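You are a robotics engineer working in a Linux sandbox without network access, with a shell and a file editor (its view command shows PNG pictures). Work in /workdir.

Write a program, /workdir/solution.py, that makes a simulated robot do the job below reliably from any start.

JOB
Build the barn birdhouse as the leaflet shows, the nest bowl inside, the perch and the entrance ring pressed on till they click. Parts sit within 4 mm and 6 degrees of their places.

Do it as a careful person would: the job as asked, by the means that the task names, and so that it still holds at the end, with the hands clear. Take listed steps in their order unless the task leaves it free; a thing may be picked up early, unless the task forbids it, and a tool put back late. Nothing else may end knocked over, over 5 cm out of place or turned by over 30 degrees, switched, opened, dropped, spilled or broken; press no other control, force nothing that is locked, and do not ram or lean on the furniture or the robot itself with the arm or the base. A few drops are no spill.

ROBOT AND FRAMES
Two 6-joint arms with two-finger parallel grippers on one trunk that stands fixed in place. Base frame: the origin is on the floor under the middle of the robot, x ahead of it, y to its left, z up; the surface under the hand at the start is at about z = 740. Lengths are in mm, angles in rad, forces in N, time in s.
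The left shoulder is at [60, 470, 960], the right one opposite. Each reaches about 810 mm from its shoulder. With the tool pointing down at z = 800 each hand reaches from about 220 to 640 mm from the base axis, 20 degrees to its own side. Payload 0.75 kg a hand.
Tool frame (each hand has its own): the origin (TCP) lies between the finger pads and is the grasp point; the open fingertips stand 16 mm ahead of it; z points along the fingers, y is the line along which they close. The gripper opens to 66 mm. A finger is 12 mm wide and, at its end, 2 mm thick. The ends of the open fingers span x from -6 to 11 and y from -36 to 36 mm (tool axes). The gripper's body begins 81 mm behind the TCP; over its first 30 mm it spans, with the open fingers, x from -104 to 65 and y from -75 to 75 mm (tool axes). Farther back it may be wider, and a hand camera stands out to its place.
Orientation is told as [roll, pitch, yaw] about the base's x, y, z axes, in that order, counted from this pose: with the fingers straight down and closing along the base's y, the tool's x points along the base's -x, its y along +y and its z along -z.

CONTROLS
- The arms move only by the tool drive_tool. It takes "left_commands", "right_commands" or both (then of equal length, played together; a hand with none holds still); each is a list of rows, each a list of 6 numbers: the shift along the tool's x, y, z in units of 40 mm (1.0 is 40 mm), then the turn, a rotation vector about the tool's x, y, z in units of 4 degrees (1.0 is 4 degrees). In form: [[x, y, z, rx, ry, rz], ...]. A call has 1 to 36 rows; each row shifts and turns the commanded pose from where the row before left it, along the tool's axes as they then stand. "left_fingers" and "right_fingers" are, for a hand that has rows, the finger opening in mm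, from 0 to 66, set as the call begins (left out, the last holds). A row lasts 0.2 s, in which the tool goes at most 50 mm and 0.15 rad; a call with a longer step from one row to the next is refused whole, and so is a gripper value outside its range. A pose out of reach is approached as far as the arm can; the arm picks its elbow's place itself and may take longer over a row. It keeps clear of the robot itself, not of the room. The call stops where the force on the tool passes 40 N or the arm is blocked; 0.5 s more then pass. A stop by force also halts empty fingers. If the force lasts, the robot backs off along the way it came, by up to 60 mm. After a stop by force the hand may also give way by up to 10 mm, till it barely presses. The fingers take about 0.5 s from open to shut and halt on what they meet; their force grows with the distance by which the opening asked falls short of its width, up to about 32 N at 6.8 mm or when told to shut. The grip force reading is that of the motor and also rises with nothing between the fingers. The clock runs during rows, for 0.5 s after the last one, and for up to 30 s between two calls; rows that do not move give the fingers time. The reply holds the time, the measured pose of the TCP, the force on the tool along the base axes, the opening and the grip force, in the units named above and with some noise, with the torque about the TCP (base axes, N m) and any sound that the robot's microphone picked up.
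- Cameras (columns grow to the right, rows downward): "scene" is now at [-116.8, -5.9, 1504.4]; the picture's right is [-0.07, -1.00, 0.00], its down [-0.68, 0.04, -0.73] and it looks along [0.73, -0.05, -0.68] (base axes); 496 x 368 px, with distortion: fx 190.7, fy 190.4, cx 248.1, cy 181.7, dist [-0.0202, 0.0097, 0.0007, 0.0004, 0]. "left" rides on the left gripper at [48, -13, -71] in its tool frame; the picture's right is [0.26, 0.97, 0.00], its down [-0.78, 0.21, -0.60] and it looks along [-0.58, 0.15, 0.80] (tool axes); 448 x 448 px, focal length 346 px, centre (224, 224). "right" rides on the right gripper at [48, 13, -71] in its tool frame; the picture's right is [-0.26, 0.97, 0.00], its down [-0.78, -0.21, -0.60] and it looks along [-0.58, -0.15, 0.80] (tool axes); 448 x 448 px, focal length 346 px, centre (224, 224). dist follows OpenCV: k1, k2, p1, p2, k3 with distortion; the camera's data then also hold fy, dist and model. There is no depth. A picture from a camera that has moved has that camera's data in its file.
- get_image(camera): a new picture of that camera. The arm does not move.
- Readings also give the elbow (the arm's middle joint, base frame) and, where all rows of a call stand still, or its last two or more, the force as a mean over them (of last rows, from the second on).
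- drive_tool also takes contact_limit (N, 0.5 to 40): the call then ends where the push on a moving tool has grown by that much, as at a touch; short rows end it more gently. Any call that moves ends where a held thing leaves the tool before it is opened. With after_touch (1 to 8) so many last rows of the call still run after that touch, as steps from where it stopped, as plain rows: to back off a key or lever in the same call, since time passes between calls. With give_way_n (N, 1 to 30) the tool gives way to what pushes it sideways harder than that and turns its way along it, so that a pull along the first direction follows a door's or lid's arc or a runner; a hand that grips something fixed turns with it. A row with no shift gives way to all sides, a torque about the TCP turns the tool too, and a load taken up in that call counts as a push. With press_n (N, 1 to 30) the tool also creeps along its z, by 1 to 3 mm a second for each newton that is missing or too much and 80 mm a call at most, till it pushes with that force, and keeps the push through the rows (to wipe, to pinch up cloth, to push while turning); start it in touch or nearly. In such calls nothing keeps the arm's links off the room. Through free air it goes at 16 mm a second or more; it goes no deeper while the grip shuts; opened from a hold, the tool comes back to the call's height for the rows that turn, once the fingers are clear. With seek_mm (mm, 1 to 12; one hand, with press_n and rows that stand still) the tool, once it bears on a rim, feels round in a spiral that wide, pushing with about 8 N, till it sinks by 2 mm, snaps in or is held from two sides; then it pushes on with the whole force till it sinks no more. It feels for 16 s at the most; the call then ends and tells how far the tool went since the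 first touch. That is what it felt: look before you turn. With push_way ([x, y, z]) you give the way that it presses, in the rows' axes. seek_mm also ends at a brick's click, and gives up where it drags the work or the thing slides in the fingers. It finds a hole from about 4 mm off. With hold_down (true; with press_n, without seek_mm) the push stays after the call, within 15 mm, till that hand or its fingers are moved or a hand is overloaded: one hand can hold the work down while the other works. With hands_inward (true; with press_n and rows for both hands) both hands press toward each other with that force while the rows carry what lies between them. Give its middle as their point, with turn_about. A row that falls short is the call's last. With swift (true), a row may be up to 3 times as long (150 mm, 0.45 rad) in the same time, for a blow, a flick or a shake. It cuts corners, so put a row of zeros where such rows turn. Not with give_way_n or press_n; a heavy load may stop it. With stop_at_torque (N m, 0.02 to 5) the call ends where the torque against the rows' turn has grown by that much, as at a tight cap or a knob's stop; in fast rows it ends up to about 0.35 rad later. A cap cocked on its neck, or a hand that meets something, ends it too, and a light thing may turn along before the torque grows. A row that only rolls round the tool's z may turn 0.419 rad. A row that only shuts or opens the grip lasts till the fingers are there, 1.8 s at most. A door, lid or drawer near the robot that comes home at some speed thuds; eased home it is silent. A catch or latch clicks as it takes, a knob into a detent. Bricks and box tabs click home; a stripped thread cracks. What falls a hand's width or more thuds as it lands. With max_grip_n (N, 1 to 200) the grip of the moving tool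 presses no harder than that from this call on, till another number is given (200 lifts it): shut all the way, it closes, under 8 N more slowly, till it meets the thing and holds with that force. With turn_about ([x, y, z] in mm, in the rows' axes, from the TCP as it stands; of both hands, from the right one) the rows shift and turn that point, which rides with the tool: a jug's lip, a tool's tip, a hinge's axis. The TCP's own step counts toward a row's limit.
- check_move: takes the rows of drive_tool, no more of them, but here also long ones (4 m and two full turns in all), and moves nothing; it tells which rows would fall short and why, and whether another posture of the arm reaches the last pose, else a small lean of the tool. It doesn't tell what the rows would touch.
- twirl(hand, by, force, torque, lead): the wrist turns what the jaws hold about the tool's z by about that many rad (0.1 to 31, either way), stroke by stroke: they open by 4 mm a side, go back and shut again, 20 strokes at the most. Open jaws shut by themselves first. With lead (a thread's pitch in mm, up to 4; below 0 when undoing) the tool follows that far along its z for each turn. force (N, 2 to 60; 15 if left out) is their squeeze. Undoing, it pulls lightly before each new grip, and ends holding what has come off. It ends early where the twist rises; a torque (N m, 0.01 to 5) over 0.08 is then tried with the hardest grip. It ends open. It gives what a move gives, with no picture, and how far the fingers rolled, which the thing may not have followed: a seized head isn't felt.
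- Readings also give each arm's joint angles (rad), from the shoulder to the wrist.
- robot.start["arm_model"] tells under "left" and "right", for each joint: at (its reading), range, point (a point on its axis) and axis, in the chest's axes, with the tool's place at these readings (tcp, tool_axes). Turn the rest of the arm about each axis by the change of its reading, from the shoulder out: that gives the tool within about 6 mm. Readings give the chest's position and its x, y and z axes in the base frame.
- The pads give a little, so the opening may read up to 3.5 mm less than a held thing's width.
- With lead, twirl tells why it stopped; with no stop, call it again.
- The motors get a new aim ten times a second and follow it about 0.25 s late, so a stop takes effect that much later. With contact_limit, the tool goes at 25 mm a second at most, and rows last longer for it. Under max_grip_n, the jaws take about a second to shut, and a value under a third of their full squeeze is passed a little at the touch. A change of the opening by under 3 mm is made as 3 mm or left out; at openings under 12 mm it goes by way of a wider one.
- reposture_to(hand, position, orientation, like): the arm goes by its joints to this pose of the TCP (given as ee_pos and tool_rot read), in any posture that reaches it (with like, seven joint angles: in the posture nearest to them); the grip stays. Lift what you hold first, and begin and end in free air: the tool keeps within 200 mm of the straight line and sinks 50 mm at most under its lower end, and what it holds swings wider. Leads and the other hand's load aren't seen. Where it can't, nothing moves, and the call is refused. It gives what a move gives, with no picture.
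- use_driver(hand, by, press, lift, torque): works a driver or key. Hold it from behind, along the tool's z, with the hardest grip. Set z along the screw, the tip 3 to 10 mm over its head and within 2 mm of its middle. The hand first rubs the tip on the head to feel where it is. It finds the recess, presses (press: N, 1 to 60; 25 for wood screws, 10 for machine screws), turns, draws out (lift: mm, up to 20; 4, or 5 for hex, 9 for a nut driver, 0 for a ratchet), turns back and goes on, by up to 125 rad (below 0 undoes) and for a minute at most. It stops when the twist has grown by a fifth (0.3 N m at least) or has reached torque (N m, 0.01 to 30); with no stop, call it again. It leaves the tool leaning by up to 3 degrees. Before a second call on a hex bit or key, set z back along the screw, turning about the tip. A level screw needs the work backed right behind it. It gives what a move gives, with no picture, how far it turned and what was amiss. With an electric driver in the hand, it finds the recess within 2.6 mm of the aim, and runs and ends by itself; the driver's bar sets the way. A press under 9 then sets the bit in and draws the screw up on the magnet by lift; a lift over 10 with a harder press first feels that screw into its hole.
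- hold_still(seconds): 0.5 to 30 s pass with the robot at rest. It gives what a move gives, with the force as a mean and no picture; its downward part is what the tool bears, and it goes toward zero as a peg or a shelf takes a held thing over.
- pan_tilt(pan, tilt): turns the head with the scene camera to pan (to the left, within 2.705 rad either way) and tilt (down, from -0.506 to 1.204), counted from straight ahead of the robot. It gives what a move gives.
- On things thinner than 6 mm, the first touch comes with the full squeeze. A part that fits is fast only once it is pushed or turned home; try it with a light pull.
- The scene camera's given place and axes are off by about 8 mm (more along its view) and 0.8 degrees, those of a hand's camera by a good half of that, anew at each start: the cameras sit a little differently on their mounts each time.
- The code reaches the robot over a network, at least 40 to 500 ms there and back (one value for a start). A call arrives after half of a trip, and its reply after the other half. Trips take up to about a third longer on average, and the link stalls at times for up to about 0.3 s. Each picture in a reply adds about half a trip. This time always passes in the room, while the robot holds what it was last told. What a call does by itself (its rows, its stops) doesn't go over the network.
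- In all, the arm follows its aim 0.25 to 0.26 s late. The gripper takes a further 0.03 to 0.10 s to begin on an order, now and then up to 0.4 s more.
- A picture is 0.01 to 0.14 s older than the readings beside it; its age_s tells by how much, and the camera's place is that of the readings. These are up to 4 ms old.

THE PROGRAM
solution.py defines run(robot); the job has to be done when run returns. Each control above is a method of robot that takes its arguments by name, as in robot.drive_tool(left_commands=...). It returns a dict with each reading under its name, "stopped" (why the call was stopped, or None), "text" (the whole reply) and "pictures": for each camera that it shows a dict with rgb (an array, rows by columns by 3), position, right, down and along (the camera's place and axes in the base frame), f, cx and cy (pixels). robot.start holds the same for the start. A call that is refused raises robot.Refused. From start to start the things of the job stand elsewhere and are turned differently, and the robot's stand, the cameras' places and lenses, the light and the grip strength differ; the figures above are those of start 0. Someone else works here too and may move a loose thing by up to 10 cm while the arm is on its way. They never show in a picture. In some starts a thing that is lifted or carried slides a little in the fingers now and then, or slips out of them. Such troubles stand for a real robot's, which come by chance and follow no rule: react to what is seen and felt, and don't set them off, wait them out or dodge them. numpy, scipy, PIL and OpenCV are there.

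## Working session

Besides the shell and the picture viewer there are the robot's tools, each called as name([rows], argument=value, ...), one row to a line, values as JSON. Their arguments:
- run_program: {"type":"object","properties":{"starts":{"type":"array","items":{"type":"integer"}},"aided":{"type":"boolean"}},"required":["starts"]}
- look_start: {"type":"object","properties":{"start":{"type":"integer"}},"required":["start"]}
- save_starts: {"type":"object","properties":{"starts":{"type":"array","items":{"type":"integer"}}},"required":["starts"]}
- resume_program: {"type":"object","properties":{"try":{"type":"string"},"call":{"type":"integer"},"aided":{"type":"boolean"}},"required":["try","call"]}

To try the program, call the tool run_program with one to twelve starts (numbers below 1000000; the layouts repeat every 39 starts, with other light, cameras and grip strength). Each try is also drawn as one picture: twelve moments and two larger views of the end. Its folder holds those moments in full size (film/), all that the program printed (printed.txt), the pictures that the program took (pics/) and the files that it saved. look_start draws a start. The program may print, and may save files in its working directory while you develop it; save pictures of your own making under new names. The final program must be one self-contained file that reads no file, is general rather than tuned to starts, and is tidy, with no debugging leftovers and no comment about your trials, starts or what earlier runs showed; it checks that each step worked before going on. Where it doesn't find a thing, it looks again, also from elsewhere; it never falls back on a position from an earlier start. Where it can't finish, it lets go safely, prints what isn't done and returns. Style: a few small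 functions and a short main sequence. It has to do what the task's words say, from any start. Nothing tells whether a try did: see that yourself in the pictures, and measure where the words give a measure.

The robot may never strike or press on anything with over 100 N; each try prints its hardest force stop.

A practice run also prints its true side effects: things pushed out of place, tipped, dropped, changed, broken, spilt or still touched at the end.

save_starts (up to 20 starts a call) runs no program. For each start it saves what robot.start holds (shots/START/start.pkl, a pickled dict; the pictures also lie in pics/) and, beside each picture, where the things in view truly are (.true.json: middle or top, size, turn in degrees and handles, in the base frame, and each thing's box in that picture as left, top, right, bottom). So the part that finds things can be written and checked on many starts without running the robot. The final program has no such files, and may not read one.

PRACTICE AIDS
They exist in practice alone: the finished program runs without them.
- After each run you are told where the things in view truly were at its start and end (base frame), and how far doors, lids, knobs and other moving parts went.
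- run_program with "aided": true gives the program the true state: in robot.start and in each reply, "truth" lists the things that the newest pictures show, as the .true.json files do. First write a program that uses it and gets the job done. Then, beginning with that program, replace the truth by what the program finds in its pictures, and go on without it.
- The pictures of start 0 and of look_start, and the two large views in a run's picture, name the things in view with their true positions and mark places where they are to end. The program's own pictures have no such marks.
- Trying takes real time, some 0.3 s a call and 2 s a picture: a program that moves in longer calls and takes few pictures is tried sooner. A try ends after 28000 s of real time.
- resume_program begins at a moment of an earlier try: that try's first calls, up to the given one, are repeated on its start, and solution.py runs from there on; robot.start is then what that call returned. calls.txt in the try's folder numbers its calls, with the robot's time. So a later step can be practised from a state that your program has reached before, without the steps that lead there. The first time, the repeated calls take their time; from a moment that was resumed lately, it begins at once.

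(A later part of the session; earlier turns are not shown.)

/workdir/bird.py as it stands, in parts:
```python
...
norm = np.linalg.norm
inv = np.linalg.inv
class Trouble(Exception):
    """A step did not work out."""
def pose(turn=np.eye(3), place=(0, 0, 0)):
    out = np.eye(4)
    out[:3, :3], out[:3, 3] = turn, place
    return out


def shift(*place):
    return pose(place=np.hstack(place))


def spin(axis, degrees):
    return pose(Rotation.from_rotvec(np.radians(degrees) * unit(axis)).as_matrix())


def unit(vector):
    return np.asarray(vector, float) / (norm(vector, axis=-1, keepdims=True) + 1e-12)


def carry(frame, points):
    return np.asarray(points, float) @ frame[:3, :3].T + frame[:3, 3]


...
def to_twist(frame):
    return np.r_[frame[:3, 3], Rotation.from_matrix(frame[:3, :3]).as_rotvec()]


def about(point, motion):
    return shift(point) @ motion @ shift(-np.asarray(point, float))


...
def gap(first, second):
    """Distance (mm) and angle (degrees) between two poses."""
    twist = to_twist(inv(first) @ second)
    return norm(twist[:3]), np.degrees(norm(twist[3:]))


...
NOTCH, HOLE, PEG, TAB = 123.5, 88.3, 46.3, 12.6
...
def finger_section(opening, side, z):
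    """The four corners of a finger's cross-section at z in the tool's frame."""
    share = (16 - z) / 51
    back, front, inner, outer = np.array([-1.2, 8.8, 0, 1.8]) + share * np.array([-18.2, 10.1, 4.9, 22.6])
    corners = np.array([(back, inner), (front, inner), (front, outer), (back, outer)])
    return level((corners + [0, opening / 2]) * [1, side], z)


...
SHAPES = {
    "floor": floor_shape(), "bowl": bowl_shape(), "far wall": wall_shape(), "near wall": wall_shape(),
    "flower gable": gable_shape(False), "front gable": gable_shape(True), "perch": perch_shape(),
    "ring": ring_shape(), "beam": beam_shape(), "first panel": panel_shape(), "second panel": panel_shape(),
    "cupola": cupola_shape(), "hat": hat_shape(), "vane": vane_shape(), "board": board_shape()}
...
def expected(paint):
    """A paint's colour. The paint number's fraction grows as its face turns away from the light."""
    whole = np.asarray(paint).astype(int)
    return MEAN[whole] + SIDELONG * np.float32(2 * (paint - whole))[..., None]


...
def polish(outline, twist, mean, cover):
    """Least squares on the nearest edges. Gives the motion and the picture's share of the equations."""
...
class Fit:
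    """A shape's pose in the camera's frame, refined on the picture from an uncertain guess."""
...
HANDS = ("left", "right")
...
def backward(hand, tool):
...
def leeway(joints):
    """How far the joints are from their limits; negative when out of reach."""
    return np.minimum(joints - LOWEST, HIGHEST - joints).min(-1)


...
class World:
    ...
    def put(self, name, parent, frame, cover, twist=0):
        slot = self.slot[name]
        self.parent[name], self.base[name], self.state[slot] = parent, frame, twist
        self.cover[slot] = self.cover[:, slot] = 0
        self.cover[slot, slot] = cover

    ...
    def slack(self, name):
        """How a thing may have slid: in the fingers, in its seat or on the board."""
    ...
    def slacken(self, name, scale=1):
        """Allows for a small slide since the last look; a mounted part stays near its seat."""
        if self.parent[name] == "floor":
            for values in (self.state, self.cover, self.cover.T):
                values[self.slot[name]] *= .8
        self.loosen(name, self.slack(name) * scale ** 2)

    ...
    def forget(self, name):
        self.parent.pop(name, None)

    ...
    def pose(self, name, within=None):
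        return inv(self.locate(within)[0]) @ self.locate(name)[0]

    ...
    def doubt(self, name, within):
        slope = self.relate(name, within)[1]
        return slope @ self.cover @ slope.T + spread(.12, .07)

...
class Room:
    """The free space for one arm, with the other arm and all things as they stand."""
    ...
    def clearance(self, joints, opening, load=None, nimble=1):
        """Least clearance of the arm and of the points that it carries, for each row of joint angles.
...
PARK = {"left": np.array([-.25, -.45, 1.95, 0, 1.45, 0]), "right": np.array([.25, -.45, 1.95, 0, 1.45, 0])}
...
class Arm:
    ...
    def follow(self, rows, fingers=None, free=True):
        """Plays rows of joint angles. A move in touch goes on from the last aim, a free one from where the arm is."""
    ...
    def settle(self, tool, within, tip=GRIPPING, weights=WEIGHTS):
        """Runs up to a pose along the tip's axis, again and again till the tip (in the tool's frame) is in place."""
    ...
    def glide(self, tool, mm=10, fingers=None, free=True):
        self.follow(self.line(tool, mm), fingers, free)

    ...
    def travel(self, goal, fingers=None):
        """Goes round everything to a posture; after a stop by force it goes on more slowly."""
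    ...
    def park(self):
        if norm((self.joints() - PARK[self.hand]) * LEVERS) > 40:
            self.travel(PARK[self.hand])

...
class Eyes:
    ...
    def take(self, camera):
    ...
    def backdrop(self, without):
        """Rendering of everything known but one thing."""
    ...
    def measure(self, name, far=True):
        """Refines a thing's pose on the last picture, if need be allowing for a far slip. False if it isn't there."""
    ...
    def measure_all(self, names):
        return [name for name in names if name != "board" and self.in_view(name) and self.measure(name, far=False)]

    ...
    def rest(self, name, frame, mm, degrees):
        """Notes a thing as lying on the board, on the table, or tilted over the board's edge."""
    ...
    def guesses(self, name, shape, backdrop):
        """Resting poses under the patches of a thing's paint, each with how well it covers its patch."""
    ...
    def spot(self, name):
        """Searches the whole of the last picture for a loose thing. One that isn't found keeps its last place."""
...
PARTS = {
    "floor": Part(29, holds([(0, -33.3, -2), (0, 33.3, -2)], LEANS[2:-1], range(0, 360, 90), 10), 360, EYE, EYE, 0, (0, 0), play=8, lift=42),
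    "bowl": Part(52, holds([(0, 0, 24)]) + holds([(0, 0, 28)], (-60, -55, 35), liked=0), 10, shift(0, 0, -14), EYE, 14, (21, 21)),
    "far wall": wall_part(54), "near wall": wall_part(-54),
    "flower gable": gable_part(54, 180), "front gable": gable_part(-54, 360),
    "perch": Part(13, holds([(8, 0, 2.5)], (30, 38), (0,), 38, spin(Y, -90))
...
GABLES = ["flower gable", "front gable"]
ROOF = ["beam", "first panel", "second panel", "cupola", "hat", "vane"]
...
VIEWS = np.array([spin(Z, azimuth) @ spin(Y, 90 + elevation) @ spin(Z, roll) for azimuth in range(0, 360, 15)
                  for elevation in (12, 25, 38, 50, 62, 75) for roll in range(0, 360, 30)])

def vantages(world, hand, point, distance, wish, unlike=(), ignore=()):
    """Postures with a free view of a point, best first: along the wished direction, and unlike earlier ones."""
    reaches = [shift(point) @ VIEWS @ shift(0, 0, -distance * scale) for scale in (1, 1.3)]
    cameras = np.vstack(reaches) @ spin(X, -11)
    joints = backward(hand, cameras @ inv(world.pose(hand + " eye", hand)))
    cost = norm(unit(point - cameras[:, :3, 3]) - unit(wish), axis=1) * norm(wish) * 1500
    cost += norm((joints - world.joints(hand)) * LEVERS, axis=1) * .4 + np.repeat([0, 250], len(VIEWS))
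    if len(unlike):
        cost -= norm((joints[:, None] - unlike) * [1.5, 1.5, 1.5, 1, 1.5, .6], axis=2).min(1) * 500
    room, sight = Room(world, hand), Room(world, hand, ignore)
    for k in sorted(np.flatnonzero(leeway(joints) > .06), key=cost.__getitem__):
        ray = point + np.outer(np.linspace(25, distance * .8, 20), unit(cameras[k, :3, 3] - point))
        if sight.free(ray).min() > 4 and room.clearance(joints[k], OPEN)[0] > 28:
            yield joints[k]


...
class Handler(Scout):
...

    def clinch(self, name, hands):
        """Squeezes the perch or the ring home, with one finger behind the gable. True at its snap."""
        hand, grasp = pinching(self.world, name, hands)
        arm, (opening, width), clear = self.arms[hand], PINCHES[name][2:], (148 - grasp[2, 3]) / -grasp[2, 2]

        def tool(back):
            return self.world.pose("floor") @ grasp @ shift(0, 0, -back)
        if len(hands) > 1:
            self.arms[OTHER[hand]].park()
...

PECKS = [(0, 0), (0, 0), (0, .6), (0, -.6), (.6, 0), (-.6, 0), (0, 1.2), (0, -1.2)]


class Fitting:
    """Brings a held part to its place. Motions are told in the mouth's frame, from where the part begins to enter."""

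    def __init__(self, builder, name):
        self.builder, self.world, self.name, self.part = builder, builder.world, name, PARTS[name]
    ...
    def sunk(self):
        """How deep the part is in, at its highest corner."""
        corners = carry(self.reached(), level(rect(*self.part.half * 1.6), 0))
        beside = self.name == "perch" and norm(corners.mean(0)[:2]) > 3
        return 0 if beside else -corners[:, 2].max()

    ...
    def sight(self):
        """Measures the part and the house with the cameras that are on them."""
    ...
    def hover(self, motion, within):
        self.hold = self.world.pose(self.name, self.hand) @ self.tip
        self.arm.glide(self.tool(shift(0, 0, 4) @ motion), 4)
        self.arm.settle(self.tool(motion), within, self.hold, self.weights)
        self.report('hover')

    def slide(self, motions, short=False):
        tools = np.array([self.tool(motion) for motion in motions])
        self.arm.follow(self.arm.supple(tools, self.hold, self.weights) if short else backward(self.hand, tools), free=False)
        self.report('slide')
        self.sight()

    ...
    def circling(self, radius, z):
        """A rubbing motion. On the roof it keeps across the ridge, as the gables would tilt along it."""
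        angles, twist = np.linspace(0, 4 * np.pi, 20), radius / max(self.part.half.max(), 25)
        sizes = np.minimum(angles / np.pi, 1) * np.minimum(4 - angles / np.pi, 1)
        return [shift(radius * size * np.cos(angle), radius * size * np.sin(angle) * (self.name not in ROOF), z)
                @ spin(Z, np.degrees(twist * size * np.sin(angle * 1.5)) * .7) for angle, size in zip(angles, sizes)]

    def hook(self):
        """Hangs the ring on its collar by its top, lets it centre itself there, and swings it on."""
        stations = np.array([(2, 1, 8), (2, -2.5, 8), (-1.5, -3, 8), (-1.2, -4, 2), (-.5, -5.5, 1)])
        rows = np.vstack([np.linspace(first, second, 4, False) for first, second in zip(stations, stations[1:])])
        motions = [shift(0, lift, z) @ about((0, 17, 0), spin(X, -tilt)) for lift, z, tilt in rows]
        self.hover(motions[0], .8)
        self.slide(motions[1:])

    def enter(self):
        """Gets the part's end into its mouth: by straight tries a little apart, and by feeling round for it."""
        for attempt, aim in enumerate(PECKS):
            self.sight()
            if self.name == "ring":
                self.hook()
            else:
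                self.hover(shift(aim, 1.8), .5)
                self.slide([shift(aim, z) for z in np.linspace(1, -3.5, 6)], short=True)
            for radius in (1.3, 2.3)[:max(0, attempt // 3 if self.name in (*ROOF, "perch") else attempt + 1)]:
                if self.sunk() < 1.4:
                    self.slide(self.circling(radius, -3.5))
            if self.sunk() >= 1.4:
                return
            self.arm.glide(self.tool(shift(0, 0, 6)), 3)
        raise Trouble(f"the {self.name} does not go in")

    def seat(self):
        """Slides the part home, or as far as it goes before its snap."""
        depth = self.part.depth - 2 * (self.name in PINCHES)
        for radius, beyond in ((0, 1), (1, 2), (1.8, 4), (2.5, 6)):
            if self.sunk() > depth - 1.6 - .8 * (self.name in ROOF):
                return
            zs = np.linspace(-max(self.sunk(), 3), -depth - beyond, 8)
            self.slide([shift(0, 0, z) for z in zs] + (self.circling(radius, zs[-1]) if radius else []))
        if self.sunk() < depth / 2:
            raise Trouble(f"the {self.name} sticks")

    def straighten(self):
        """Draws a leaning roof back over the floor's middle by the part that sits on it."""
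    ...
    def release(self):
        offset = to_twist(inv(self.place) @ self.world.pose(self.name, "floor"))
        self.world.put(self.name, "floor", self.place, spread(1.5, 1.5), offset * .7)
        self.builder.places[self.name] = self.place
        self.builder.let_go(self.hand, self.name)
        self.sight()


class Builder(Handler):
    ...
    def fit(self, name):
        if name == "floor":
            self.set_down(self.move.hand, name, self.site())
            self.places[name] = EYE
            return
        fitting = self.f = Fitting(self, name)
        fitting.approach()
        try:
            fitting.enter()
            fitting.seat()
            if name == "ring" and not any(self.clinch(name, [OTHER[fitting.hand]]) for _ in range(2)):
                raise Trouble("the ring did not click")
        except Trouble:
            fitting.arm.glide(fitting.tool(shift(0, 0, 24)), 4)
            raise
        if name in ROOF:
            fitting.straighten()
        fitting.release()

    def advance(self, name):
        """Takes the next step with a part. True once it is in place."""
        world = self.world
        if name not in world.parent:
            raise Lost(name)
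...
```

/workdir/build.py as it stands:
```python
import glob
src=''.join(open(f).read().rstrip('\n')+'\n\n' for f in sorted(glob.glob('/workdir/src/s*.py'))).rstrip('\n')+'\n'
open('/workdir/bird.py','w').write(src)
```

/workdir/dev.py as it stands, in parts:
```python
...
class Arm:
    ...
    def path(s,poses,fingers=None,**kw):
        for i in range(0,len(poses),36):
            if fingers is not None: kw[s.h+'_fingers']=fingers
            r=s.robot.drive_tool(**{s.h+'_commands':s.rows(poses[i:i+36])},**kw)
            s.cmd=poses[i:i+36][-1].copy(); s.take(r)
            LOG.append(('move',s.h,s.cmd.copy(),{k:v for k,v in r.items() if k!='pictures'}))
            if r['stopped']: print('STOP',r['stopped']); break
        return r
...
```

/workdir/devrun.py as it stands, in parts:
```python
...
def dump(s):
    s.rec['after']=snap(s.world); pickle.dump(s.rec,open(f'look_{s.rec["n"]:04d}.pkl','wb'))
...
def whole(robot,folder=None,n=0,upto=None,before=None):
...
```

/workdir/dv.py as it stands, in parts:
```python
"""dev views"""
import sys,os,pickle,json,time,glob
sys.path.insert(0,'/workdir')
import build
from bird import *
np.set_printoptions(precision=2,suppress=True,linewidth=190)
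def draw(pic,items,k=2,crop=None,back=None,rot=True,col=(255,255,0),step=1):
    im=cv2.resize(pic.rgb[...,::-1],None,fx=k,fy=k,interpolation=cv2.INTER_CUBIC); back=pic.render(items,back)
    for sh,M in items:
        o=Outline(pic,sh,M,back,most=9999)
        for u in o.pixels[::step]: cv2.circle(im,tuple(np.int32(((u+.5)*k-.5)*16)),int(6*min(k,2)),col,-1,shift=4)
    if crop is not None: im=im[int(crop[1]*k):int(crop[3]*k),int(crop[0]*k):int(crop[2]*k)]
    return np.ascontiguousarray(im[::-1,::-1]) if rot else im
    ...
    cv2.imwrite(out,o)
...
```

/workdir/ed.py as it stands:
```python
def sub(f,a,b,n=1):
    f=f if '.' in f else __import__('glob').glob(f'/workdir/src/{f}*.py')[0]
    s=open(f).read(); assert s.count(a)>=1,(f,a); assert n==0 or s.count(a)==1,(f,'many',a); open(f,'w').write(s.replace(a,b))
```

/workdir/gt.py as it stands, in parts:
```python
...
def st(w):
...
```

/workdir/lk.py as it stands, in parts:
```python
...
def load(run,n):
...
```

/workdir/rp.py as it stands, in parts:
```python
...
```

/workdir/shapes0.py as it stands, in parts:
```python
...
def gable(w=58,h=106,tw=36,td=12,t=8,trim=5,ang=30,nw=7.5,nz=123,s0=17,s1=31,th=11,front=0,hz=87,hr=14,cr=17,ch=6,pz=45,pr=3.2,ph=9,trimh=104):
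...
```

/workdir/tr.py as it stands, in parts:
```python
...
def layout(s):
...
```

```bash
cd /workdir && cat > e1.py <<'EOF'
from ed import sub
sub('sa','''PECKS = [(0, 0), (0, 0), (0, .6), (0, -.6), (.6, 0), (-.6, 0), (0, 1.2), (0, -1.2)]
''','''PECKS = [(0, 0), (0, 0), (0, .6), (0, -.6), (.6, 0), (-.6, 0), (0, 1.2), (0, -1.2)]
# For parts that go in by one edge first: the sides that edge may be on, and stations (mm to that side, mm up, tilt).
INTO_SLOT = [(-2, 2, 10), (-2, -3, 10), (2, -3.5, 10), (2, -4, 0), (.6, -7, 0)]
HOOKS = {"flower gable": ([Y], INTO_SLOT), "front gable": ([-Y], INTO_SLOT),
         "beam": ([X, -X], [(-3, 2, 18), (-3, -4, 18), (1.8, -4, 18), (1.8, -4, 0), (.6, -7, 0)]),
         "ring": ([Y], [(2, 1, 8), (2, -2.5, 8), (-1.5, -3, 8), (-1.2, -4, 2), (-.5, -5.5, 1)])}
''')
a=open('src/sa_build.py').read()
i=a.index('    def hook(self):'); j=a.index('    def seat(self):')
a=a[:i]+'''    def hook(self):
        """Tilts one edge into the mouth, draws it against the rim and swings the part on. False if there is no room."""
        (sides, stations), options = HOOKS[self.name], []
        rows = np.vstack([np.linspace(first, second, 4, False) for first, second in zip(stations, stations[1:])])
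        room = Room(self.world, self.hand, SHAPES)
        for side in sides:
            edge = side * (self.part.half @ np.abs(side[:2]))
            motions = [shift(side * mm + Z * z) @ about(edge, spin(np.cross(Z, side), tilt)) for mm, z, tilt in rows]
            joints = backward(self.hand, [self.tool(motion) for motion in motions])
            options.append((min(leeway(joints).min() * 100 + 4, room.clearance(joints, 20).min() - 6), side[0], motions))
        value, _, motions = max(options)
        log('hook', [round(option[0], 1) for option in options])
        if value > 0:
            self.hover(motions[0], .8)
            self.slide(motions[1:])
        return value > 0

    def enter(self):
        """Gets the part's end into its mouth: by hooking it, by straight tries a little apart, and by feeling round."""
        for attempt, aim in enumerate(PECKS):
            self.sight()
            if not (self.name in HOOKS and (attempt % 2 == 0 or self.name == "ring") and self.hook()):
                self.hover(shift(aim, 1.8), .5)
                self.slide([shift(aim, z) for z in np.linspace(1, -3.5, 6)], short=True)
            for radius in (1.3, 2.3)[:attempt // 3 if self.name in (*GABLES, *ROOF, "perch") else attempt + 1]:
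                if self.sunk() < 1.4:
                    self.slide(self.circling(radius, -3.5))
            if self.sunk() >= 1.4:
                return
            self.arm.glide(self.tool(shift(0, 0, 6)), 3)
        raise Trouble(f"the {self.name} does not go in")

'''+a[j:]
open('src/sa_build.py','w').write(a)
sub('sa','''beside = self.name == "perch" and norm(corners.mean(0)[:2]) > 3
        return 0 if beside else -corners[:, 2].max()''','''return 0 if norm(corners.mean(0)[:2]) > 3 else -corners[:, 2].max()''')
sub('s8','''def vantages(''','''def nudging(world, hand, gable):
    """The tool's pose on the floor with the tips of its shut fingers on the outside of an upright gable."""
    inward = -unit(PARTS[gable].place[:3, 3])
    turns = VIEWS[VIEWS[:, :3, 2] @ inward > .65]
    tips = np.vstack([finger_section(0, side, 16) for side in (-1, 1)])
    tools = np.array([shift(np.array([x, 0, 96]) - 58 * inward) @ turn @ shift(-tips[(tips @ turn[:3, :3].T @ inward).argmax()])
                      for x in (-40, 40) for turn in turns])
    joints = backward(hand, world.pose("floor") @ np.stack([shift(-back * inward) @ tools for back in (0, 14, 40)], 1))
    clear = Room(world, hand).clearance(joints[:, 1], 0, nimble=3)
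    value = np.minimum(np.minimum(leeway(joints).min(1) * 80, clear - 14), 12)
    if value.max() < 0:
        raise Trouble(f"there is no room to touch the {gable}")
    log('nudging', value.max())
    return tools[(value + tools[:, :3, 2] @ inward * 8 - np.abs(joints[:, 0, [3, 5]]).sum(1)).argmax()], inward


def vantages(''')
sub('sa','''    def clinch(self, name, hands):''','''    def splay(self):
        """How much farther apart the gables' tops are than their feet."""
        return np.subtract(*[carry(self.world.pose(name, "floor"), Z * NOTCH)[1] for name in GABLES]) - 108

    def square_up(self):
        """Leans both gables against the walls with a fingertip each, as the beam's friction keeps them splayed."""
        world, touches = self.world, {}

        def tool(hand, depth):
            touch, inward = touches[hand]
            return world.pose("floor") @ shift(inward * depth) @ touch
        for arm in self.arms.values():
            arm.park()
        for hand, name in zip(HANDS, GABLES):
            touches[hand] = nudging(world, hand, name)
            self.arms[hand].travel(backward(hand, tool(hand, -40)), 0)
            self.eyes.take(hand)
            self.eyes.measure_all(["floor", name])
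            self.arms[hand].glide(tool(hand, -9), 8)
            self.arms[hand].settle(tool(hand, -9), 1)
        for hand, arm in self.arms.items():
            arm.follow(backward(hand, [tool(hand, depth) for depth in np.linspace(-8, 2, 8)]), free=False)
            log('nudge', hand, to_twist(inv(world.pose('floor', None)) @ arm.tool() @ inv(touches[hand][0]))[:3], (world.pose(hand, 'floor') - touches[hand][0])[:3, 3])
        for hand, arm in self.arms.items():
            arm.glide(tool(hand, -40), 8)
        for name in [*GABLES, "beam"]:
            world.put(name, "floor", self.places[name], world.slack(name) * 2)

    def clinch(self, name, hands):''')
sub('sa','''            fitting.straighten()
        fitting.release()
''','''            fitting.straighten()
        fitting.release()
        if name == "beam":
            log('splay', self.splay())
        if name == "beam" and self.splay() > 1.3:
            self.square_up()
''')
EOF
python e1.py && python build.py && cat > t10.py <<'EOF'
from lk import *
import bird
bird.log=lambda *a:print(*a,end=' | ')
for s,n in ((78,415),(80,478),(83,545),(84,437),(88,498),(98,515),(99,486),(111,513)):
    b=pickle.load(open(f'runs/030_start{s}/ck_{n:04d}.pkl','rb')); w=b.world
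    for h in HANDS: w.read[h]=PARK[h]
    print(s,round(b.splay(),1),end=' ')
    for h,g in zip(HANDS,GABLES):
        t,i=nudging(w,h,g); q=backward(h,w.pose('floor')@t); print(t[:3,2].round(2),t[:3,3].round(0),q.round(1),end=' ')
        w.read[h]=q-w.state[w.slot[h]]
    print()
EOF
python t10.py
```

```text
78 1.2 nudging 12.0 | [-0.25 -0.94 -0.21] [42. 74. 98.] [-0.5  0.9  1.5 -1.6  1.3  0.3] nudging 12.0 | [-0.23  0.88 -0.42] [ 42. -73. 102.] [ 0.6  0.9  1.5  1.4  1.1 -0.1] 
80 7.3 nudging 12.0 | [-0.   -0.98 -0.21] [43. 75. 91.] [-0.5  0.9  1.7 -1.9  1.1 -0.1] nudging 12.0 | [-0.23  0.88 -0.42] [ 42. -73. 102.] [ 0.5  0.9  1.3  1.3  1.1 -0. ] 
83 1.8 nudging 12.0 | [-0.25 -0.94 -0.21] [42. 74. 98.] [-0.4  1.   1.3 -1.5  1.3  0.2] nudging 12.0 | [ 0.    0.91 -0.42] [ 47. -75.  97.] [ 0.5  0.9  1.5  1.6  0.9 -0.1] 
84 1.5 nudging 12.0 | [-0.25 -0.94 -0.21] [42. 74. 98.] [-0.5  0.9  1.6 -1.6  1.3  0.4] nudging 12.0 | [ 0.    0.91 -0.42] [-37. -76.  95.] [0.7 0.6 2.  2.  0.8 0. ] 
88 7.0 nudging 12.0 | [-0.25 -0.94 -0.21] [42. 74. 98.] [-0.4  1.   1.3 -1.5  1.3  0.2] nudging 12.0 | [-0.23  0.88 -0.42] [-38. -73. 102.] [ 0.6  0.8  1.6  1.5  1.  -0.2] 
98 2.1 nudging 12.0 | [-0.25 -0.94 -0.21] [42. 74. 98.] [-0.4  1.   1.3 -1.5  1.3  0.2] nudging 12.0 | [ 0.    0.91 -0.42] [ 47. -75.  97.] [ 0.5  0.8  1.5  1.6  0.9 -0.1] 
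99 1.8 nudging 12.0 | [-0.25 -0.94 -0.21] [42. 74. 98.] [-0.5  0.9  1.6 -1.7  1.2  0.4] nudging 12.0 | [-0.25  0.94 -0.21] [ 42. -74.  98.] [ 0.5  1.   1.3  1.5  1.3 -0.2] 
111 1.0 nudging 12.0 | [-0.25 -0.94 -0.21] [42. 74. 98.] [-0.5  0.9  1.6 -1.6  1.3  0.4] nudging 12.0 | [ 0.    0.91 -0.42] [-37. -76.  95.] [0.7 0.7 1.9 1.9 0.8 0. ] 
```

```bash
cd /workdir && python - <<'EOF'
from ed import sub
sub('s8','''    tools = np.array([shift(np.array([x, 0, 96]) - 58 * inward) @ turn @ shift(-tips[(tips @ turn[:3, :3].T @ inward).argmax()])
                      for x in (-40, 40) for turn in turns])
''','''    foremost = tips[(inward @ turns[:, :3, :3] @ tips.T).argmax(1)]
    tools = shift(Z * 96 - X * 38 - inward * 58) @ turns @ np.array([shift(-tip) for tip in foremost])
''')
EOF
python build.py; python t10.py; cat > solution.py <<'EOF'
import sys; sys.path.insert(0,'/workdir')
from devrun import *
def run(robot):
    whole(robot,'030_start80',396,upto='first panel')
EOF
ls runs | tail -15; grep -n "^ *396\b" runs/030_start80/calls.txt | head -2
```

```text
78 1.2 nudging 12.0 | [-0.25 -0.94 -0.21] [-36.  74.  98.] [-0.6  0.8  1.8 -1.7  1.2  0.5] nudging 12.0 | [ 0.    0.91 -0.42] [-35. -76.  95.] [0.7 0.6 1.9 2.  0.8 0. ] 
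80 7.3 nudging 12.0 | [-0.25 -0.94 -0.21] [-36.  74.  98.] [-0.5  0.8  1.7 -1.7  1.2  0.5] nudging 12.0 | [-0.23  0.88 -0.42] [-36. -73. 102.] [ 0.6  0.8  1.6  1.5  1.1 -0.2] 
83 1.8 nudging 12.0 | [-0.25 -0.94 -0.21] [-36.  74.  98.] [-0.5  0.9  1.6 -1.6  1.3  0.4] nudging 12.0 | [-0.23  0.88 -0.42] [-36. -73. 102.] [ 0.6  0.8  1.6  1.5  1.  -0.2] 
84 1.5 nudging 12.0 | [-0.   -0.91 -0.42] [-35.  76.  95.] [-0.7  0.6  2.  -1.9  0.9 -0. ] nudging 12.0 | [ 0.    0.91 -0.42] [-35. -76.  95.] [0.7 0.6 2.  2.  0.8 0. ] 
88 7.0 nudging 12.0 | [-0.25 -0.94 -0.21] [-36.  74.  98.] [-0.5  0.9  1.6 -1.6  1.3  0.4] nudging 12.0 | [-0.23  0.88 -0.42] [-36. -73. 102.] [ 0.6  0.8  1.6  1.5  1.  -0.2] 
98 2.1 nudging 12.0 | [-0.25 -0.94 -0.21] [-36.  74.  98.] [-0.5  0.9  1.7 -1.6  1.3  0.4] nudging 12.0 | [-0.23  0.88 -0.42] [-36. -73. 102.] [ 0.6  0.8  1.6  1.5  1.  -0.2] 
99 1.8 nudging 12.0 | [-0.   -0.91 -0.42] [-35.  76.  95.] [-0.7  0.6  2.  -2.   0.8  0. ] nudging 12.0 | [-0.25  0.94 -0.21] [-36. -74.  98.] [ 0.6  0.9  1.7  1.7  1.3 -0.4] 
111 1.0 nudging 12.0 | [-0.   -0.91 -0.42] [-35.  76.  95.] [-0.7  0.6  2.  -1.9  0.9 -0. ] nudging 12.0 | [ 0.    0.91 -0.42] [-35. -76.  95.] [0.7 0.7 1.9 1.9 0.8 0.1] 
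029_start67
029_start71
029_start75
030_start103
030_start108
030_start111
030_start78
030_start80
030_start83
030_start84
030_start86
030_start88
030_start92
030_start98
030_start99
396:396 774.9 s get_image
```

resume_program(try="030_start80", call=396)

```text
start 80: the program ran to its end; ended at 928 s after 86 calls; force stops 0; side effects: none; picture: runs/031_start80/film.png
truly, at the start (base frame, mm): birdhouse floor middle [470.0, -20.0, 759.0], turned -90.0 degrees; nest bowl middle [415.0, -152.0, 763.0], turned -37.0 degrees; front gable middle [625.0, 160.0, 820.0], turned -90.0 degrees; flower gable middle [630.0, 305.0, 820.0], turned -90.0 degrees; window wall middle [530.0, 302.0, 804.0], turned -90.0 degrees; roof panel middle [630.0, -275.0, 783.0], turned -158.0 degrees; window wall middle [530.0, 158.0, 804.0], turned -90.0 degrees; roof panel middle [560.0, -275.0, 783.0], turned -158.0 degrees; ridge beam middle [471.0, 175.0, 765.0], turned 25.0 degrees; wooden cupola middle [359.0, 364.0, 763.0], turned -17.0 degrees; cupola roof middle [340.0, 301.0, 758.0], turned -179.0 degrees; rooster vane middle [475.0, -221.0, 772.0], turned -90.0 degrees; entrance ring middle [500.0, -302.0, 752.0], turned -158.0 degrees; wooden perch middle [371.0, -326.0, 752.0], turned 73.0 degrees; birdhouse project board middle [500.0, -20.0, 749.0], turned -90.0 degrees
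truly, at the end (base frame, mm): birdhouse floor middle [389.0, 7.0, 759.0], turned 3.0 degrees; nest bowl middle [389.0, 18.0, 775.0], turned 111.0 degrees; front gable middle [391.0, -42.0, 833.0], turned 3.0 degrees; flower gable middle [386.0, 71.0, 833.0], turned 3.0 degrees; window wall middle [443.0, 20.0, 817.0], turned -87.0 degrees; roof panel middle [624.0, -269.0, 783.0], turned -1.0 degrees; window wall middle [335.0, 15.0, 817.0], turned -87.0 degrees; roof panel middle [432.0, 19.0, 890.0], turned 3.0 degrees; ridge beam middle [389.0, 16.0, 910.0], turned 3.0 degrees; wooden cupola middle [332.0, 361.0, 763.0], turned -15.0 degrees; cupola roof middle [336.0, 304.0, 758.0], turned -178.0 degrees; entrance ring middle [392.0, -47.0, 860.0], turned -11.0 degrees; wooden perch middle [392.0, -59.0, 818.0], turned 3.0 degrees; birdhouse project board middle [485.0, -18.0, 749.0], turned -88.0 degrees; birdhouse leaflet middle [801.0, -47.0, 873.0], turned -85.0 degrees
UPTO first panel
```

```bash
cd /workdir && python rp.py 031_start80 396 500; grep -a -E "hook|splay|nudg|checkpoint" runs/031_start80/log.txt | cut -c1-200; python gt.py 031_start80 396 490 1
```

```text
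419 h(2.5,-0.5,4.8,y-0.1) s(0.6,0.6,-8.2|0.2,-0.1,0.2)
422    s(0.5,-0.0,-11.4|0.2,-0.0,0.2)
lean -2.9 [(55.1), (-60.3)]
425    s(0.7,0.9,-12.1|0.2,0.1,0.3)
lean -1.6 [(55.0), (-59.5)]
428    s(0.4,1.7,-12.0|0.2,0.1,0.4)
lean -0.5 [(54.8), (-58.8)]
off beam 0.0 0.0
475 h(-0.1,-0.4,0.1,y-0.1) s(1.1,0.3,-4.7|-0.1,1.4,-1.1)
478    s(0.9,0.5,-10.3|0.3,0.0,0.2)
lean 0.9 [(54.7), (-53.6)]
off first panel 1.9 0.7
[414 810s] hook [np.float64(41.6), np.float64(46.4)]
[432 835s] splay 7.01790588844905
[434 845s] nudging 12.0
[438 853s] nudging 12.0
[445 866s] nudge left [-1.17 -0.77 -1.45] [-0.69 -1.06 -1.05]
[446 869s] nudge right [ 2.36 -2.06 -1.39] [ 2.15 -1.18 -0.83]
[448 873s] == checkpoint beam
[482 927s] == checkpoint first panel
399: 0.4/-5.3; 401: 0.4/-5.3; 406: 0.4/-5.3; 410: 1.2/-6.2; 414: 1.5/-6.3; 419: 1.1/-6.4; 422: 1.1/-6.3; 425: 1.0/-5.5; 428: 0.8/-4.8; 432: 1.4/-5.7 b-1.3; 436: 1.4/-5.7 b-1.3; 440: 1.6/-5.8 b-1.2; 451: -0.0/0.0 b-0.0; 453: 0.0/0.0 b0.0; 459: 0.0/0.0 b0.0; 463: 1.0/0.6 b0.7; 467: 1.0/0.5 b0.6; 475: -0.1/-0.6 b-0.6; 478: 0.7/0.4 b-0.1; 482: 0.8/-0.6 b-1.0
```

```bash
cd /workdir && cat lk.py | head -50; ls *.py | tr '\n' ' '
```

```text
"""lk.py run n[@name or @x0,y0,x1,y1] ... : overlays"""
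from dv import *
def load(run,n):
    f=glob.glob(f'/workdir/runs/{run}/look_{int(n):04d}.pkl')[0]; r=pickle.load(open(f,'rb'))
    e=Eyes.__new__(Eyes); e.picture=Picture(r['data'],r['cast']); e.eye=r['camera']+' eye'; e.world=r['after']; e.cast={r['camera']:r['cast']}; r['eyes']=e
    return r
def show(r,k=1,name=None,crop=None,plain=False,which='after',size=440):
    e=r['eyes']; e.world=w=r[which]; pic=e.picture
    if name:
        M=[f[1] for f in r['fits'] if f[0]==name]; M=M[-1] if M else w.pose(name,e.eye)
        u=pic.project(carry(M,HULLS[name])).clip(0,448); c=(u.min(0)+u.max(0))/2; h=min(224,max((u.max(0)-u.min(0)).max()/2+10,20)); c=c.clip(h,448-h); crop=(*(c-h),*(c+h))
    if crop is not None: k=size/max(crop[2]-crop[0],crop[3]-crop[1])
    im=cv2.resize(pic.rgb[...,::-1],None,fx=k,fy=k,interpolation=cv2.INTER_CUBIC)
    fits={f[0]:f for f in r['fits']}
    for n in [] if plain else w.known():
        if n=='board': continue
        M=fits[n][1] if n in fits else w.pose(n,e.eye); col=(255,255,0) if n in fits and fits[n][2] else (255,0,255) if n in fits else (255,128,0)
        for u in Outline(pic,SHAPES[n],M,e.backdrop(n),most=9999).pixels: cv2.circle(im,tuple(np.int32(((u+.5)*k-.5)*16)),int(5*min(k,2.5)),col,-1,shift=4)
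    if crop is not None: im=im[int(crop[1]*k):int(crop[3]*k),int(crop[0]*k):int(crop[2]*k)]
    return label(np.ascontiguousarray(im if r['camera']=='scene' else im[::-1,::-1]),f"{r['n']} {r['camera']}")
if __name__=='__main__':
    run=sys.argv[1]; ims=[]; cols=3
    for a in sys.argv[2:]:
        if '_start' in a: run=a; continue
        if a.startswith('c='): cols=int(a[2:]); continue
        plain=a.endswith('!'); a=a.rstrip('!'); n,_,c=a.partition('@'); r=load(run,n)
        ims.append(show(r,plain=plain,name=c.replace('_',' ') if c and ',' not in c else None,crop=[float(v) for v in c.split(',')] if ',' in c else None))
    montage(ims,min(cols,len(ims)))
an13.py an22.py an25.py an25b.py bird.py build.py dev.py devrun.py dv.py e1.py ed.py final.py final_solution.py gb.py gt.py kin.py ld.py lk.py plan39.py pushes.py refit.py rp.py shapes0.py sl.py solution.py st.py t1.py t10.py t2.py t3.py t4.py t5.py t6.py t7.py t8.py t9.py tab.py tab2.py tr.py tune.py up.py vis0.py whole.py 
```

```bash
cd /workdir && python - <<'EOF'
from ed import sub
sub('s3','''    contrast = norm(np.diff(expected(outline.sides), axis=1)[:, 0] / [.7, .4, .4], axis=1)
    telling = np.clip(contrast ** 2, .15, 1)
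    return twist, matrix, vector, (score * np.exp(-.25 * miss ** 2)) @ telling / telling.sum()
''','''    return twist, matrix, vector, score * np.exp(-.25 * miss ** 2)


def backing(outline, scores):
    """Mean score of all edge samples, and of those that fix the shape along its least certain axis."""
    contrast = norm(np.diff(expected(outline.sides), axis=1)[:, 0] / [.7, .4, .4], axis=1)
    telling = np.clip(contrast ** 2, .15, 1)
    fixing = (outline.slope[:, :3].T * outline.depth / outline.picture.focal) ** 2 * telling
    mean = scores @ telling / telling.sum()
    return mean, ((fixing @ scores + mean) / (fixing.sum(1) + 1)).min()
''')
sub('s3','''            twist, self.matrix, vector, self.quality = polish(outline, twist, mean, cover)
''','''            twist, self.matrix, vector, scores = polish(outline, twist, mean, cover)
            self.quality, self.weak = backing(outline, scores)
''')
EOF
python build.py; cat > t11.py <<'EOF'
from lk import *
import cv2; cv2.setNumThreads(1)
rng=np.random.default_rng(int(sys.argv[1])); rows=[]
files=[f for s in (78,80,83,84,98,99,88,92,111) for f in glob.glob(f'runs/030_start{s}/look_*.pkl') if not(s==111 and int(f[-8:-4])>513)]
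import time; t0=time.time()
for f in rng.permutation(files):
    if time.time()-t0>500: break
    r=load(f.split('/')[1],f[-8:-4]); e=r['eyes']; w=e.world
    if r['camera']=='scene' or not r['fits']: continue
    held=[x for x in r['fits'] if w.parent.get(x[0]) in HANDS]
    name,F,ok,q=held[0] if held and rng.random()<.6 else r['fits'][rng.integers(len(r['fits']))]
    if name not in w.parent or name=='board': continue
    bd=e.backdrop(name); T=w.pose(name,e.eye); slack=w.slack(name); cov=w.doubt(name,e.eye)+slack
    def rec(kind,fit): 
        if fit.count>=8: rows.append((kind,name,w.parent[name] in HANDS,ok,fit.quality,fit.weak,fit.fill,fit.count,fit.surprise,gap(T,fit.frame)[0],f))
    rec(0,Fit(e.picture,SHAPES[name],T,cov,bd))
    for k in range(2):
        ax=rng.integers(4); d=np.eye(3)[ax] if ax<3 else unit(rng.normal(size=3))
        G=T@shift(d*rng.uniform(10,40)*rng.choice([-1,1]))
        fit=Fit(e.picture,SHAPES[name],G,cov+slack*(0,36)[k],bd)
        if gap(T,fit.frame)[0]>7: rec(1+k,fit)
pickle.dump(rows,open(f'v/ds{sys.argv[1]}.pkl','wb')); print(len(rows))
EOF
python t11.py 1 & python t11.py 2; wait
```

```text
4172
4159
```

```bash
cd /workdir && cat > t12.py <<'EOF'
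import pickle,numpy as np
np.set_printoptions(precision=3,suppress=True,linewidth=200)
R=pickle.load(open('v/ds1.pkl','rb'))+pickle.load(open('v/ds2.pkl','rb'))
kind=np.array([r[0] for r in R]); held=np.array([r[2] for r in R]); ok=np.array([r[3] for r in R]); names=np.array([r[1] for r in R])
q,wk,fill,n,sur,d=np.array([r[4:10] for r in R]).T
pos=(kind==0)&(n>=20)&(d<3); n1=(kind==1)&(n>=20)&(sur<7); n2=(kind==2)&(n>=50)&(sur<7)
print(pos.sum(),(pos&~ok).sum(),n1.sum(),n2.sum())
def ev(tag,v,floor1=.15,floor2=.3):
    o=[]
    for fr in (.005,.01,.02,.05):
        t=np.quantile(np.where(fill>floor1,v,0)[pos&ok],fr); o.append(f"t{t:.2f} fp1 {((v>t)&(fill>floor1))[n1].mean():.3f}")
    for fr in (.1,.25):
        t=np.quantile(np.where(fill>floor2,v,0)[pos&ok&(n>=50)],fr); o.append(f"t{t:.2f} fp2 {((v>t)&(fill>floor2))[n2].mean():.3f}")
    print(tag.ljust(18),' | '.join(o))
ev('q',q); ev('q+.15f',q+.15*fill); ev('q+.3f',q+.3*fill)
for a in (.25,.5,.75,1):
    for b in (0,.15,.3): ev(f'a{a} b{b}',q*(1-a)+a*wk+b*fill)
EOF
python t12.py
```

```text
2964 104 2888 2084
q                  t0.30 fp1 0.163 | t0.32 fp1 0.136 | t0.36 fp1 0.104 | t0.40 fp1 0.073 | t0.44 fp2 0.111 | t0.51 fp2 0.061
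q+.15f             t0.37 fp1 0.178 | t0.40 fp1 0.145 | t0.45 fp1 0.104 | t0.49 fp1 0.072 | t0.53 fp2 0.126 | t0.60 fp2 0.070
q+.3f              t0.44 fp1 0.198 | t0.48 fp1 0.160 | t0.53 fp1 0.114 | t0.57 fp1 0.082 | t0.62 fp2 0.136 | t0.69 fp2 0.078
a0.25 b0           t0.29 fp1 0.117 | t0.31 fp1 0.097 | t0.34 fp1 0.069 | t0.39 fp1 0.045 | t0.43 fp2 0.082 | t0.50 fp2 0.047
a0.25 b0.15        t0.35 fp1 0.142 | t0.39 fp1 0.101 | t0.43 fp1 0.068 | t0.48 fp1 0.046 | t0.51 fp2 0.094 | t0.59 fp2 0.050
a0.25 b0.3         t0.42 fp1 0.173 | t0.46 fp1 0.124 | t0.51 fp1 0.080 | t0.56 fp1 0.053 | t0.60 fp2 0.106 | t0.68 fp2 0.059
a0.5 b0            t0.27 fp1 0.076 | t0.29 fp1 0.061 | t0.32 fp1 0.042 | t0.37 fp1 0.026 | t0.41 fp2 0.065 | t0.48 fp2 0.028
a0.5 b0.15         t0.33 fp1 0.098 | t0.37 fp1 0.066 | t0.41 fp1 0.048 | t0.45 fp1 0.027 | t0.50 fp2 0.073 | t0.57 fp2 0.031
a0.5 b0.3          t0.39 fp1 0.146 | t0.45 fp1 0.083 | t0.49 fp1 0.058 | t0.53 fp1 0.036 | t0.58 fp2 0.083 | t0.66 fp2 0.038
a0.75 b0           t0.23 fp1 0.059 | t0.25 fp1 0.046 | t0.29 fp1 0.028 | t0.34 fp1 0.015 | t0.39 fp2 0.049 | t0.47 fp2 0.024
a0.75 b0.15        t0.32 fp1 0.065 | t0.34 fp1 0.052 | t0.37 fp1 0.033 | t0.43 fp1 0.018 | t0.48 fp2 0.059 | t0.55 fp2 0.026
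a0.75 b0.3         t0.38 fp1 0.095 | t0.42 fp1 0.060 | t0.45 fp1 0.044 | t0.51 fp1 0.023 | t0.56 fp2 0.072 | t0.65 fp2 0.030
a1 b0              t0.18 fp1 0.060 | t0.21 fp1 0.044 | t0.25 fp1 0.029 | t0.31 fp1 0.014 | t0.37 fp2 0.047 | t0.45 fp2 0.022
a1 b0.15           t0.27 fp1 0.060 | t0.30 fp1 0.046 | t0.33 fp1 0.033 | t0.40 fp1 0.014 | t0.45 fp2 0.054 | t0.54 fp2 0.025
a1 b0.3            t0.35 fp1 0.074 | t0.37 fp1 0.057 | t0.41 fp1 0.037 | t0.48 fp1 0.019 | t0.54 fp2 0.062 | t0.63 fp2 0.026
```

```bash
cd /workdir && cat >> t12.py <<'EOF'
v=.25*q+.75*wk+.15*fill
print('rejected before: pass now',((v>.3)&(fill>.15))[pos&~ok].mean())
for nm in sorted(set(names)):
    for h in (0,1):
        m=pos&(names==nm)&(held==h)
        if m.sum()>15: print(nm.ljust(13),h,m.sum(),np.quantile(v[m],[.02,.1,.5]),'fill',np.quantile(fill[m],[.02,.5]),'neg',np.quantile(v[n1&(names==nm)&(held==h)&(fill>.15)],[.9,.97]),np.quantile(np.r_[0,v[n2&(names==nm)&(held==h)&(fill>.3)]],[.9,.97]))
EOF
python t12.py | tail -32; for s in 111 103; do grep -a -B3 "TROUBLE" runs/030_start$s/log.txt | grep -a -E "NO|TROUB" | head -8; done
```

```text
a1 b0              t0.18 fp1 0.060 | t0.21 fp1 0.044 | t0.25 fp1 0.029 | t0.31 fp1 0.014 | t0.37 fp2 0.047 | t0.45 fp2 0.022
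a1 b0.15           t0.27 fp1 0.060 | t0.30 fp1 0.046 | t0.33 fp1 0.033 | t0.40 fp1 0.014 | t0.45 fp2 0.054 | t0.54 fp2 0.025
a1 b0.3            t0.35 fp1 0.074 | t0.37 fp1 0.057 | t0.41 fp1 0.037 | t0.48 fp1 0.019 | t0.54 fp2 0.062 | t0.63 fp2 0.026
rejected before: pass now 0.28846153846153844
beam          0 74 [0.449 0.52  0.669] fill [0.477 0.69 ] neg [0.318 0.368] [0.4   0.468]
beam          1 224 [0.45  0.544 0.713] fill [0.505 0.747] neg [0.288 0.337] [0.379 0.558]
bowl          0 66 [0.364 0.497 0.695] fill [0.453 0.66 ] neg [0.223 0.258] [0.325 0.358]
bowl          1 73 [0.552 0.633 0.715] fill [0.463 0.662] neg [0.157 0.219] [0.328 0.362]
cupola        0 40 [0.052 0.458 0.825] fill [0.207 0.802] neg [0.261 0.364] [0.5   0.569]
cupola        1 47 [0.675 0.744 0.823] fill [0.651 0.805] neg [0.278 0.322] [0.298 0.374]
far wall      0 133 [0.163 0.233 0.541] fill [0.063 0.659] neg [0.326 0.508] [0.427 0.546]
far wall      1 103 [0.347 0.408 0.564] fill [0.518 0.732] neg [0.268 0.355] [0.37  0.387]
first panel   0 48 [0.389 0.55  0.712] fill [0.597 0.735] neg [0.487 0.607] [0.748 0.815]
first panel   1 328 [0.515 0.551 0.72 ] fill [0.551 0.798] neg [0.392 0.465] [0.543 0.667]
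floor         0 330 [0.321 0.492 0.703] fill [0.33  0.699] neg [0.218 0.265] [0.38  0.494]
floor         1 32 [0.421 0.461 0.583] fill [0.375 0.656] neg [0.192 0.211] [0.194 0.219]
flower gable  0 96 [0.247 0.359 0.525] fill [0.279 0.57 ] neg [0.356 0.597] [0.5   0.546]
flower gable  1 82 [0.404 0.44  0.588] fill [0.457 0.668] neg [0.27  0.301] [0.338 0.398]
front gable   0 168 [0.295 0.353 0.565] fill [0.407 0.604] neg [0.239 0.37 ] [0.439 0.548]
front gable   1 182 [0.457 0.498 0.625] fill [0.47  0.642] neg [0.232 0.282] [0.312 0.399]
hat           0 55 [0.565 0.635 0.707] fill [0.651 0.739] neg [0.376 0.533] [0.392 0.514]
hat           1 58 [0.524 0.543 0.617] fill [0.604 0.678] neg [0.206 0.264] [0.271 0.352]
near wall     0 137 [0.185 0.236 0.554] fill [0.237 0.595] neg [0.298 0.388] [0.497 0.551]
near wall     1 105 [0.373 0.408 0.614] fill [0.532 0.7  ] neg [0.272 0.323] [0.323 0.36 ]
perch         0 78 [0.187 0.506 0.679] fill [0.387 0.797] neg [0.376 0.433] [0.396 0.462]
perch         1 135 [0.365 0.447 0.616] fill [0.388 0.737] neg [0.316 0.394] [0.578 0.631]
ring          0 70 [0.251 0.471 0.694] fill [0.186 0.622] neg [0.273 0.405] [0.392 0.396]
ring          1 82 [0.35  0.454 0.707] fill [0.468 0.656] neg [0.223 0.337] [0.297 0.329]
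second panel  0 42 [0.504 0.536 0.667] fill [0.673 0.794] neg [0.304 0.411] [0.642 0.767]
second panel  1 68 [0.352 0.411 0.583] fill [0.421 0.732] neg [0.34  0.385] [0.432 0.506]
vane          0 45 [0.076 0.333 0.525] fill [0.024 0.539] neg [0.249 0.274] [0.292 0.348]
vane          1 63 [0.422 0.44  0.492] fill [0.386 0.476] neg [0.207 0.232] [0.305 0.356]
[114 335s]     l far wall: NO q0.09 f0.01 n181 s2.3 d4.4/1.7 x4
[114 335s] TROUBLE the far wall is not where it was
[118 346s]     l far wall: NO q0.08 f0.01 n184 s2.9 d5.3/2.0 x4
[118 346s] TROUBLE the far wall is not where it was
[160 435s]     l near wall: NO q0.08 f0.01 n180 s2.8 d5.2/1.4 x4
[160 435s] TROUBLE the near wall is not where it was
[166 449s]     l near wall: NO q0.09 f0.02 n253 s4.4 d7.9/1.8 x4
[166 449s] TROUBLE the near wall is not where it was
[271 564s]     r perch: NO q0.01 f0.04 n100 s0.2 d0.1/0.0
[271 564s] TROUBLE the perch is not where it was
[288 606s]     r perch: NO q0.40 f0.30 n66 s0.2 d0.1/0.1
[288 606s] TROUBLE the perch is not where it was
[307 642s]     r front gable: NO q0.01 f0.06 n59 s0.4 d0.3/0.1
[307 642s] TROUBLE the floor is not where it was
```

```bash
cd /workdir && python - <<'EOF'
from ed import sub
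sub('s3','''    """Mean score of all edge samples, and of those that fix the shape along its least certain axis."""''','''    """How well the edge samples are borne out, above all those that fix the shape along its least certain axis."""''')
sub('s3','''    return mean, ((fixing @ scores + mean) / (fixing.sum(1) + 1)).min()
''','''    return .25 * mean + .75 * ((fixing @ scores + mean) / (fixing.sum(1) + 1)).min()
''')
sub('s3','''            self.quality, self.weak = backing(outline, scores)
''','')
sub('s3','''            if outline.count < 8:
                self.quality = 0
                return''','''            if outline.count < 8:
                return''')
sub('s3','''        offset = to_twist(inv(guess) @ self.frame)
''','''        self.quality = backing(outline, scores) + .15 * self.fill
        offset = to_twist(inv(guess) @ self.frame)
''')
sub('s7','''tries = [(0, .28, np.zeros(6)), (2.5, .4, np.zeros(6))] + [(6, .46, start) for start in [np.zeros(6), *starts]]''',
'''tries = [(0, .3, np.zeros(6)), (2.5, .44, np.zeros(6))] + [(6, .51, start) for start in [np.zeros(6), *starts]]''')
sub('s7','''sound = fit.count >= (50 if scale else 20) and fit.fill > .3 and fit.surprise < 7''','''sound = fit.count >= (50 if scale else 20) and fit.fill > (.3 if scale else .15) and fit.surprise < 7''')
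sub('s7','''            if max(trials)[0] > (.16 if len(trials) < 3 else .05) or''','''            if max(trials)[0] > (.17 if len(trials) < 3 else .06) or''')
sub('s7','''        for agree, frame in guesses:
            self.rest(''','''        if name == "beam":
            guesses += [(agree, frame @ shift(Y * y)) for agree, frame in guesses[:4] for y in (-40, 40)]
        for agree, frame in guesses:
            self.rest(''')
sub('s7','''        if score > .45:
''','''        log('spot score', name, round(score, 2))
        if score > .49:
''')
sub('s7','return score > .45','return score > .49')
EOF
python build.py; cat > t13.py <<'EOF'
from lk import *
import bird
bird.log=lambda *a:None
for s,n,name in ((111,114,'far wall'),(111,118,'far wall'),(111,160,'near wall'),(111,166,'near wall'),(103,288,'perch')):
    r=load(f'030_start{s}',n); e=r['eyes']; e.world=w=r['before']; w.slacken(name); ok=e.measure(name); f=e.last
    print(s,n,name,ok,round(f.quality,2),round(f.fill,2),f.count,e.scale)
EOF
python t13.py; cat > t14.py <<'EOF'
"""re-run all logged spots"""
from lk import *
import bird,re,tr
cv2.setNumThreads(1)
sc=[]; bird.log=lambda *a: sc.append(a[-1])
for d in sorted(glob.glob('runs/030_start*')+glob.glob('runs/029_start*'))[int(sys.argv[1])::2]:
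    s=int(d.split('start')[1]); T=tr.layout(s); o=[]
    for l in open(d+'/log.txt',errors='ignore'):
        m=re.match(r'\[(\d+) \d+s\] +(\w) spot (\w+):',l)
        if not m or int(m[1])>75: continue
        name=m[3]; r=load(d[5:],m[1]); e=r['eyes']; w=e.world
        if not hasattr(w,'blocked'): w.blocked=[]
        old=w.pose(name); w.forget(name) if name not in('board',) else None
        if name=='board': continue
        ok=e.spot(name); c=SHAPES[name].boxes[0].mean(0)
        err=lambda F: norm((carry(F,c)-carry(T[name],c))[:2]) if name in T else -1
        o.append(f"{name[:2]}{m[2]}{sc[-1]:.2f}"+('' if ok else f'!NO@{m[1]}')+(f"(e{err(w.pose(name)):.0f})" if ok and err(w.pose(name))>14 else '')+(f"(old{err(old):.0f})" if err(old)>14 else ''))
    print(s,' '.join(o),flush=True)
EOF
python t14.py 0 > v/o0.txt & python t14.py 1 > v/o1.txt; wait; cat v/o0.txt v/o1.txt
```

```text
111 114 far wall True 0.38 0.79 183 0
111 118 far wall True 0.35 0.8 182 0
111 160 near wall True 0.38 0.78 185 0
111 166 near wall True 0.39 0.79 347 0
103 288 perch True 0.4 0.29 66 0
39 fls0.85 rir0.89 per0.65 bel0.82(old40) cul1.00 hal0.92 bor0.77
42 fls0.62 bor0.82 rir1.03 hal0.79 bel1.02 cul0.73 per0.73
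48 fls0.87 bol0.78 per0.93 bel1.00 hal1.01 cul0.94 rir0.92
53 fls0.74 bel0.56(e654)(old618) rir0.97 per1.09 cul0.97 bor1.00 hal0.84
59 fls0.83 bol0.84 rir1.07 per0.96 hal0.70 cul0.96 bel0.90(old33)
71 fls0.81 bol0.63 ril1.06 per0.74 bel0.96 hal0.82 cul0.82
103 fls0.80 rir0.85 per0.71 bel0.92(e93)(old59) hal0.89 cul1.00 bor0.84
111 fls0.82(e15)(old14) bol0.76 ril0.96 pel0.69 bel0.82 hal0.69 cul0.99
80 fls0.80(e16)(old16) bol0.80 rir0.73 per0.79 hal0.75 cul1.07 bel0.96
84 fls0.91(e22)(old23) bol0.77 har0.91 rir0.89 per0.95 bel1.02 cul0.91
88 fls0.83(old14) bor0.85(e54)(old54) per0.87 hal0.86 cul1.06 bel1.01 rir0.93
98 fls0.56 rir0.93 per0.77 hal0.68 cul0.96 bel1.07(e44)(old44) bor0.87
40 fls0.83 bol0.88 ril1.11 pel0.89 bel0.42!NO@14(old375) hal0.73 cul1.07
44 fls0.82 per0.58 cul1.10 bel0.95 bor0.86 har0.83 rir0.98
51 fls0.56 bol0.76 har0.72 rir0.93 cul0.97 bel0.94(old44) per0.61
57 fls0.89 bol0.89 rir0.77 per0.72 bel1.00 cul1.06 hal1.03
67 fls0.78(e21)(old25) rir0.77 per0.83 bel0.82 cul0.94 hal0.76 bor0.87
75 fls0.78(e15)(old17) bol0.85 per0.85 hal0.93 cul0.95 rir1.00 bel0.91
108 fls0.82(e20)(old23) rir0.99 per0.56 bel0.97 hal0.77 bor0.84 cul1.11
78 fls0.86 rir0.88 per0.69 bel0.87 cul1.02 hal0.93 bor0.89
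83 fls0.75 per0.75 cul0.94 bel0.90 bor0.87 har0.97 rir0.92
86 fls0.88 bol0.78 rir0.82 per0.61 bel0.95(old44) cul1.04 hal0.90
92 fls0.78 rir1.02 per0.96 cul1.06 bel0.98 bor0.93
99 fls0.75 ril0.85 pel0.72(old14) bel0.82 bol0.75 hal1.02 cul0.96
```

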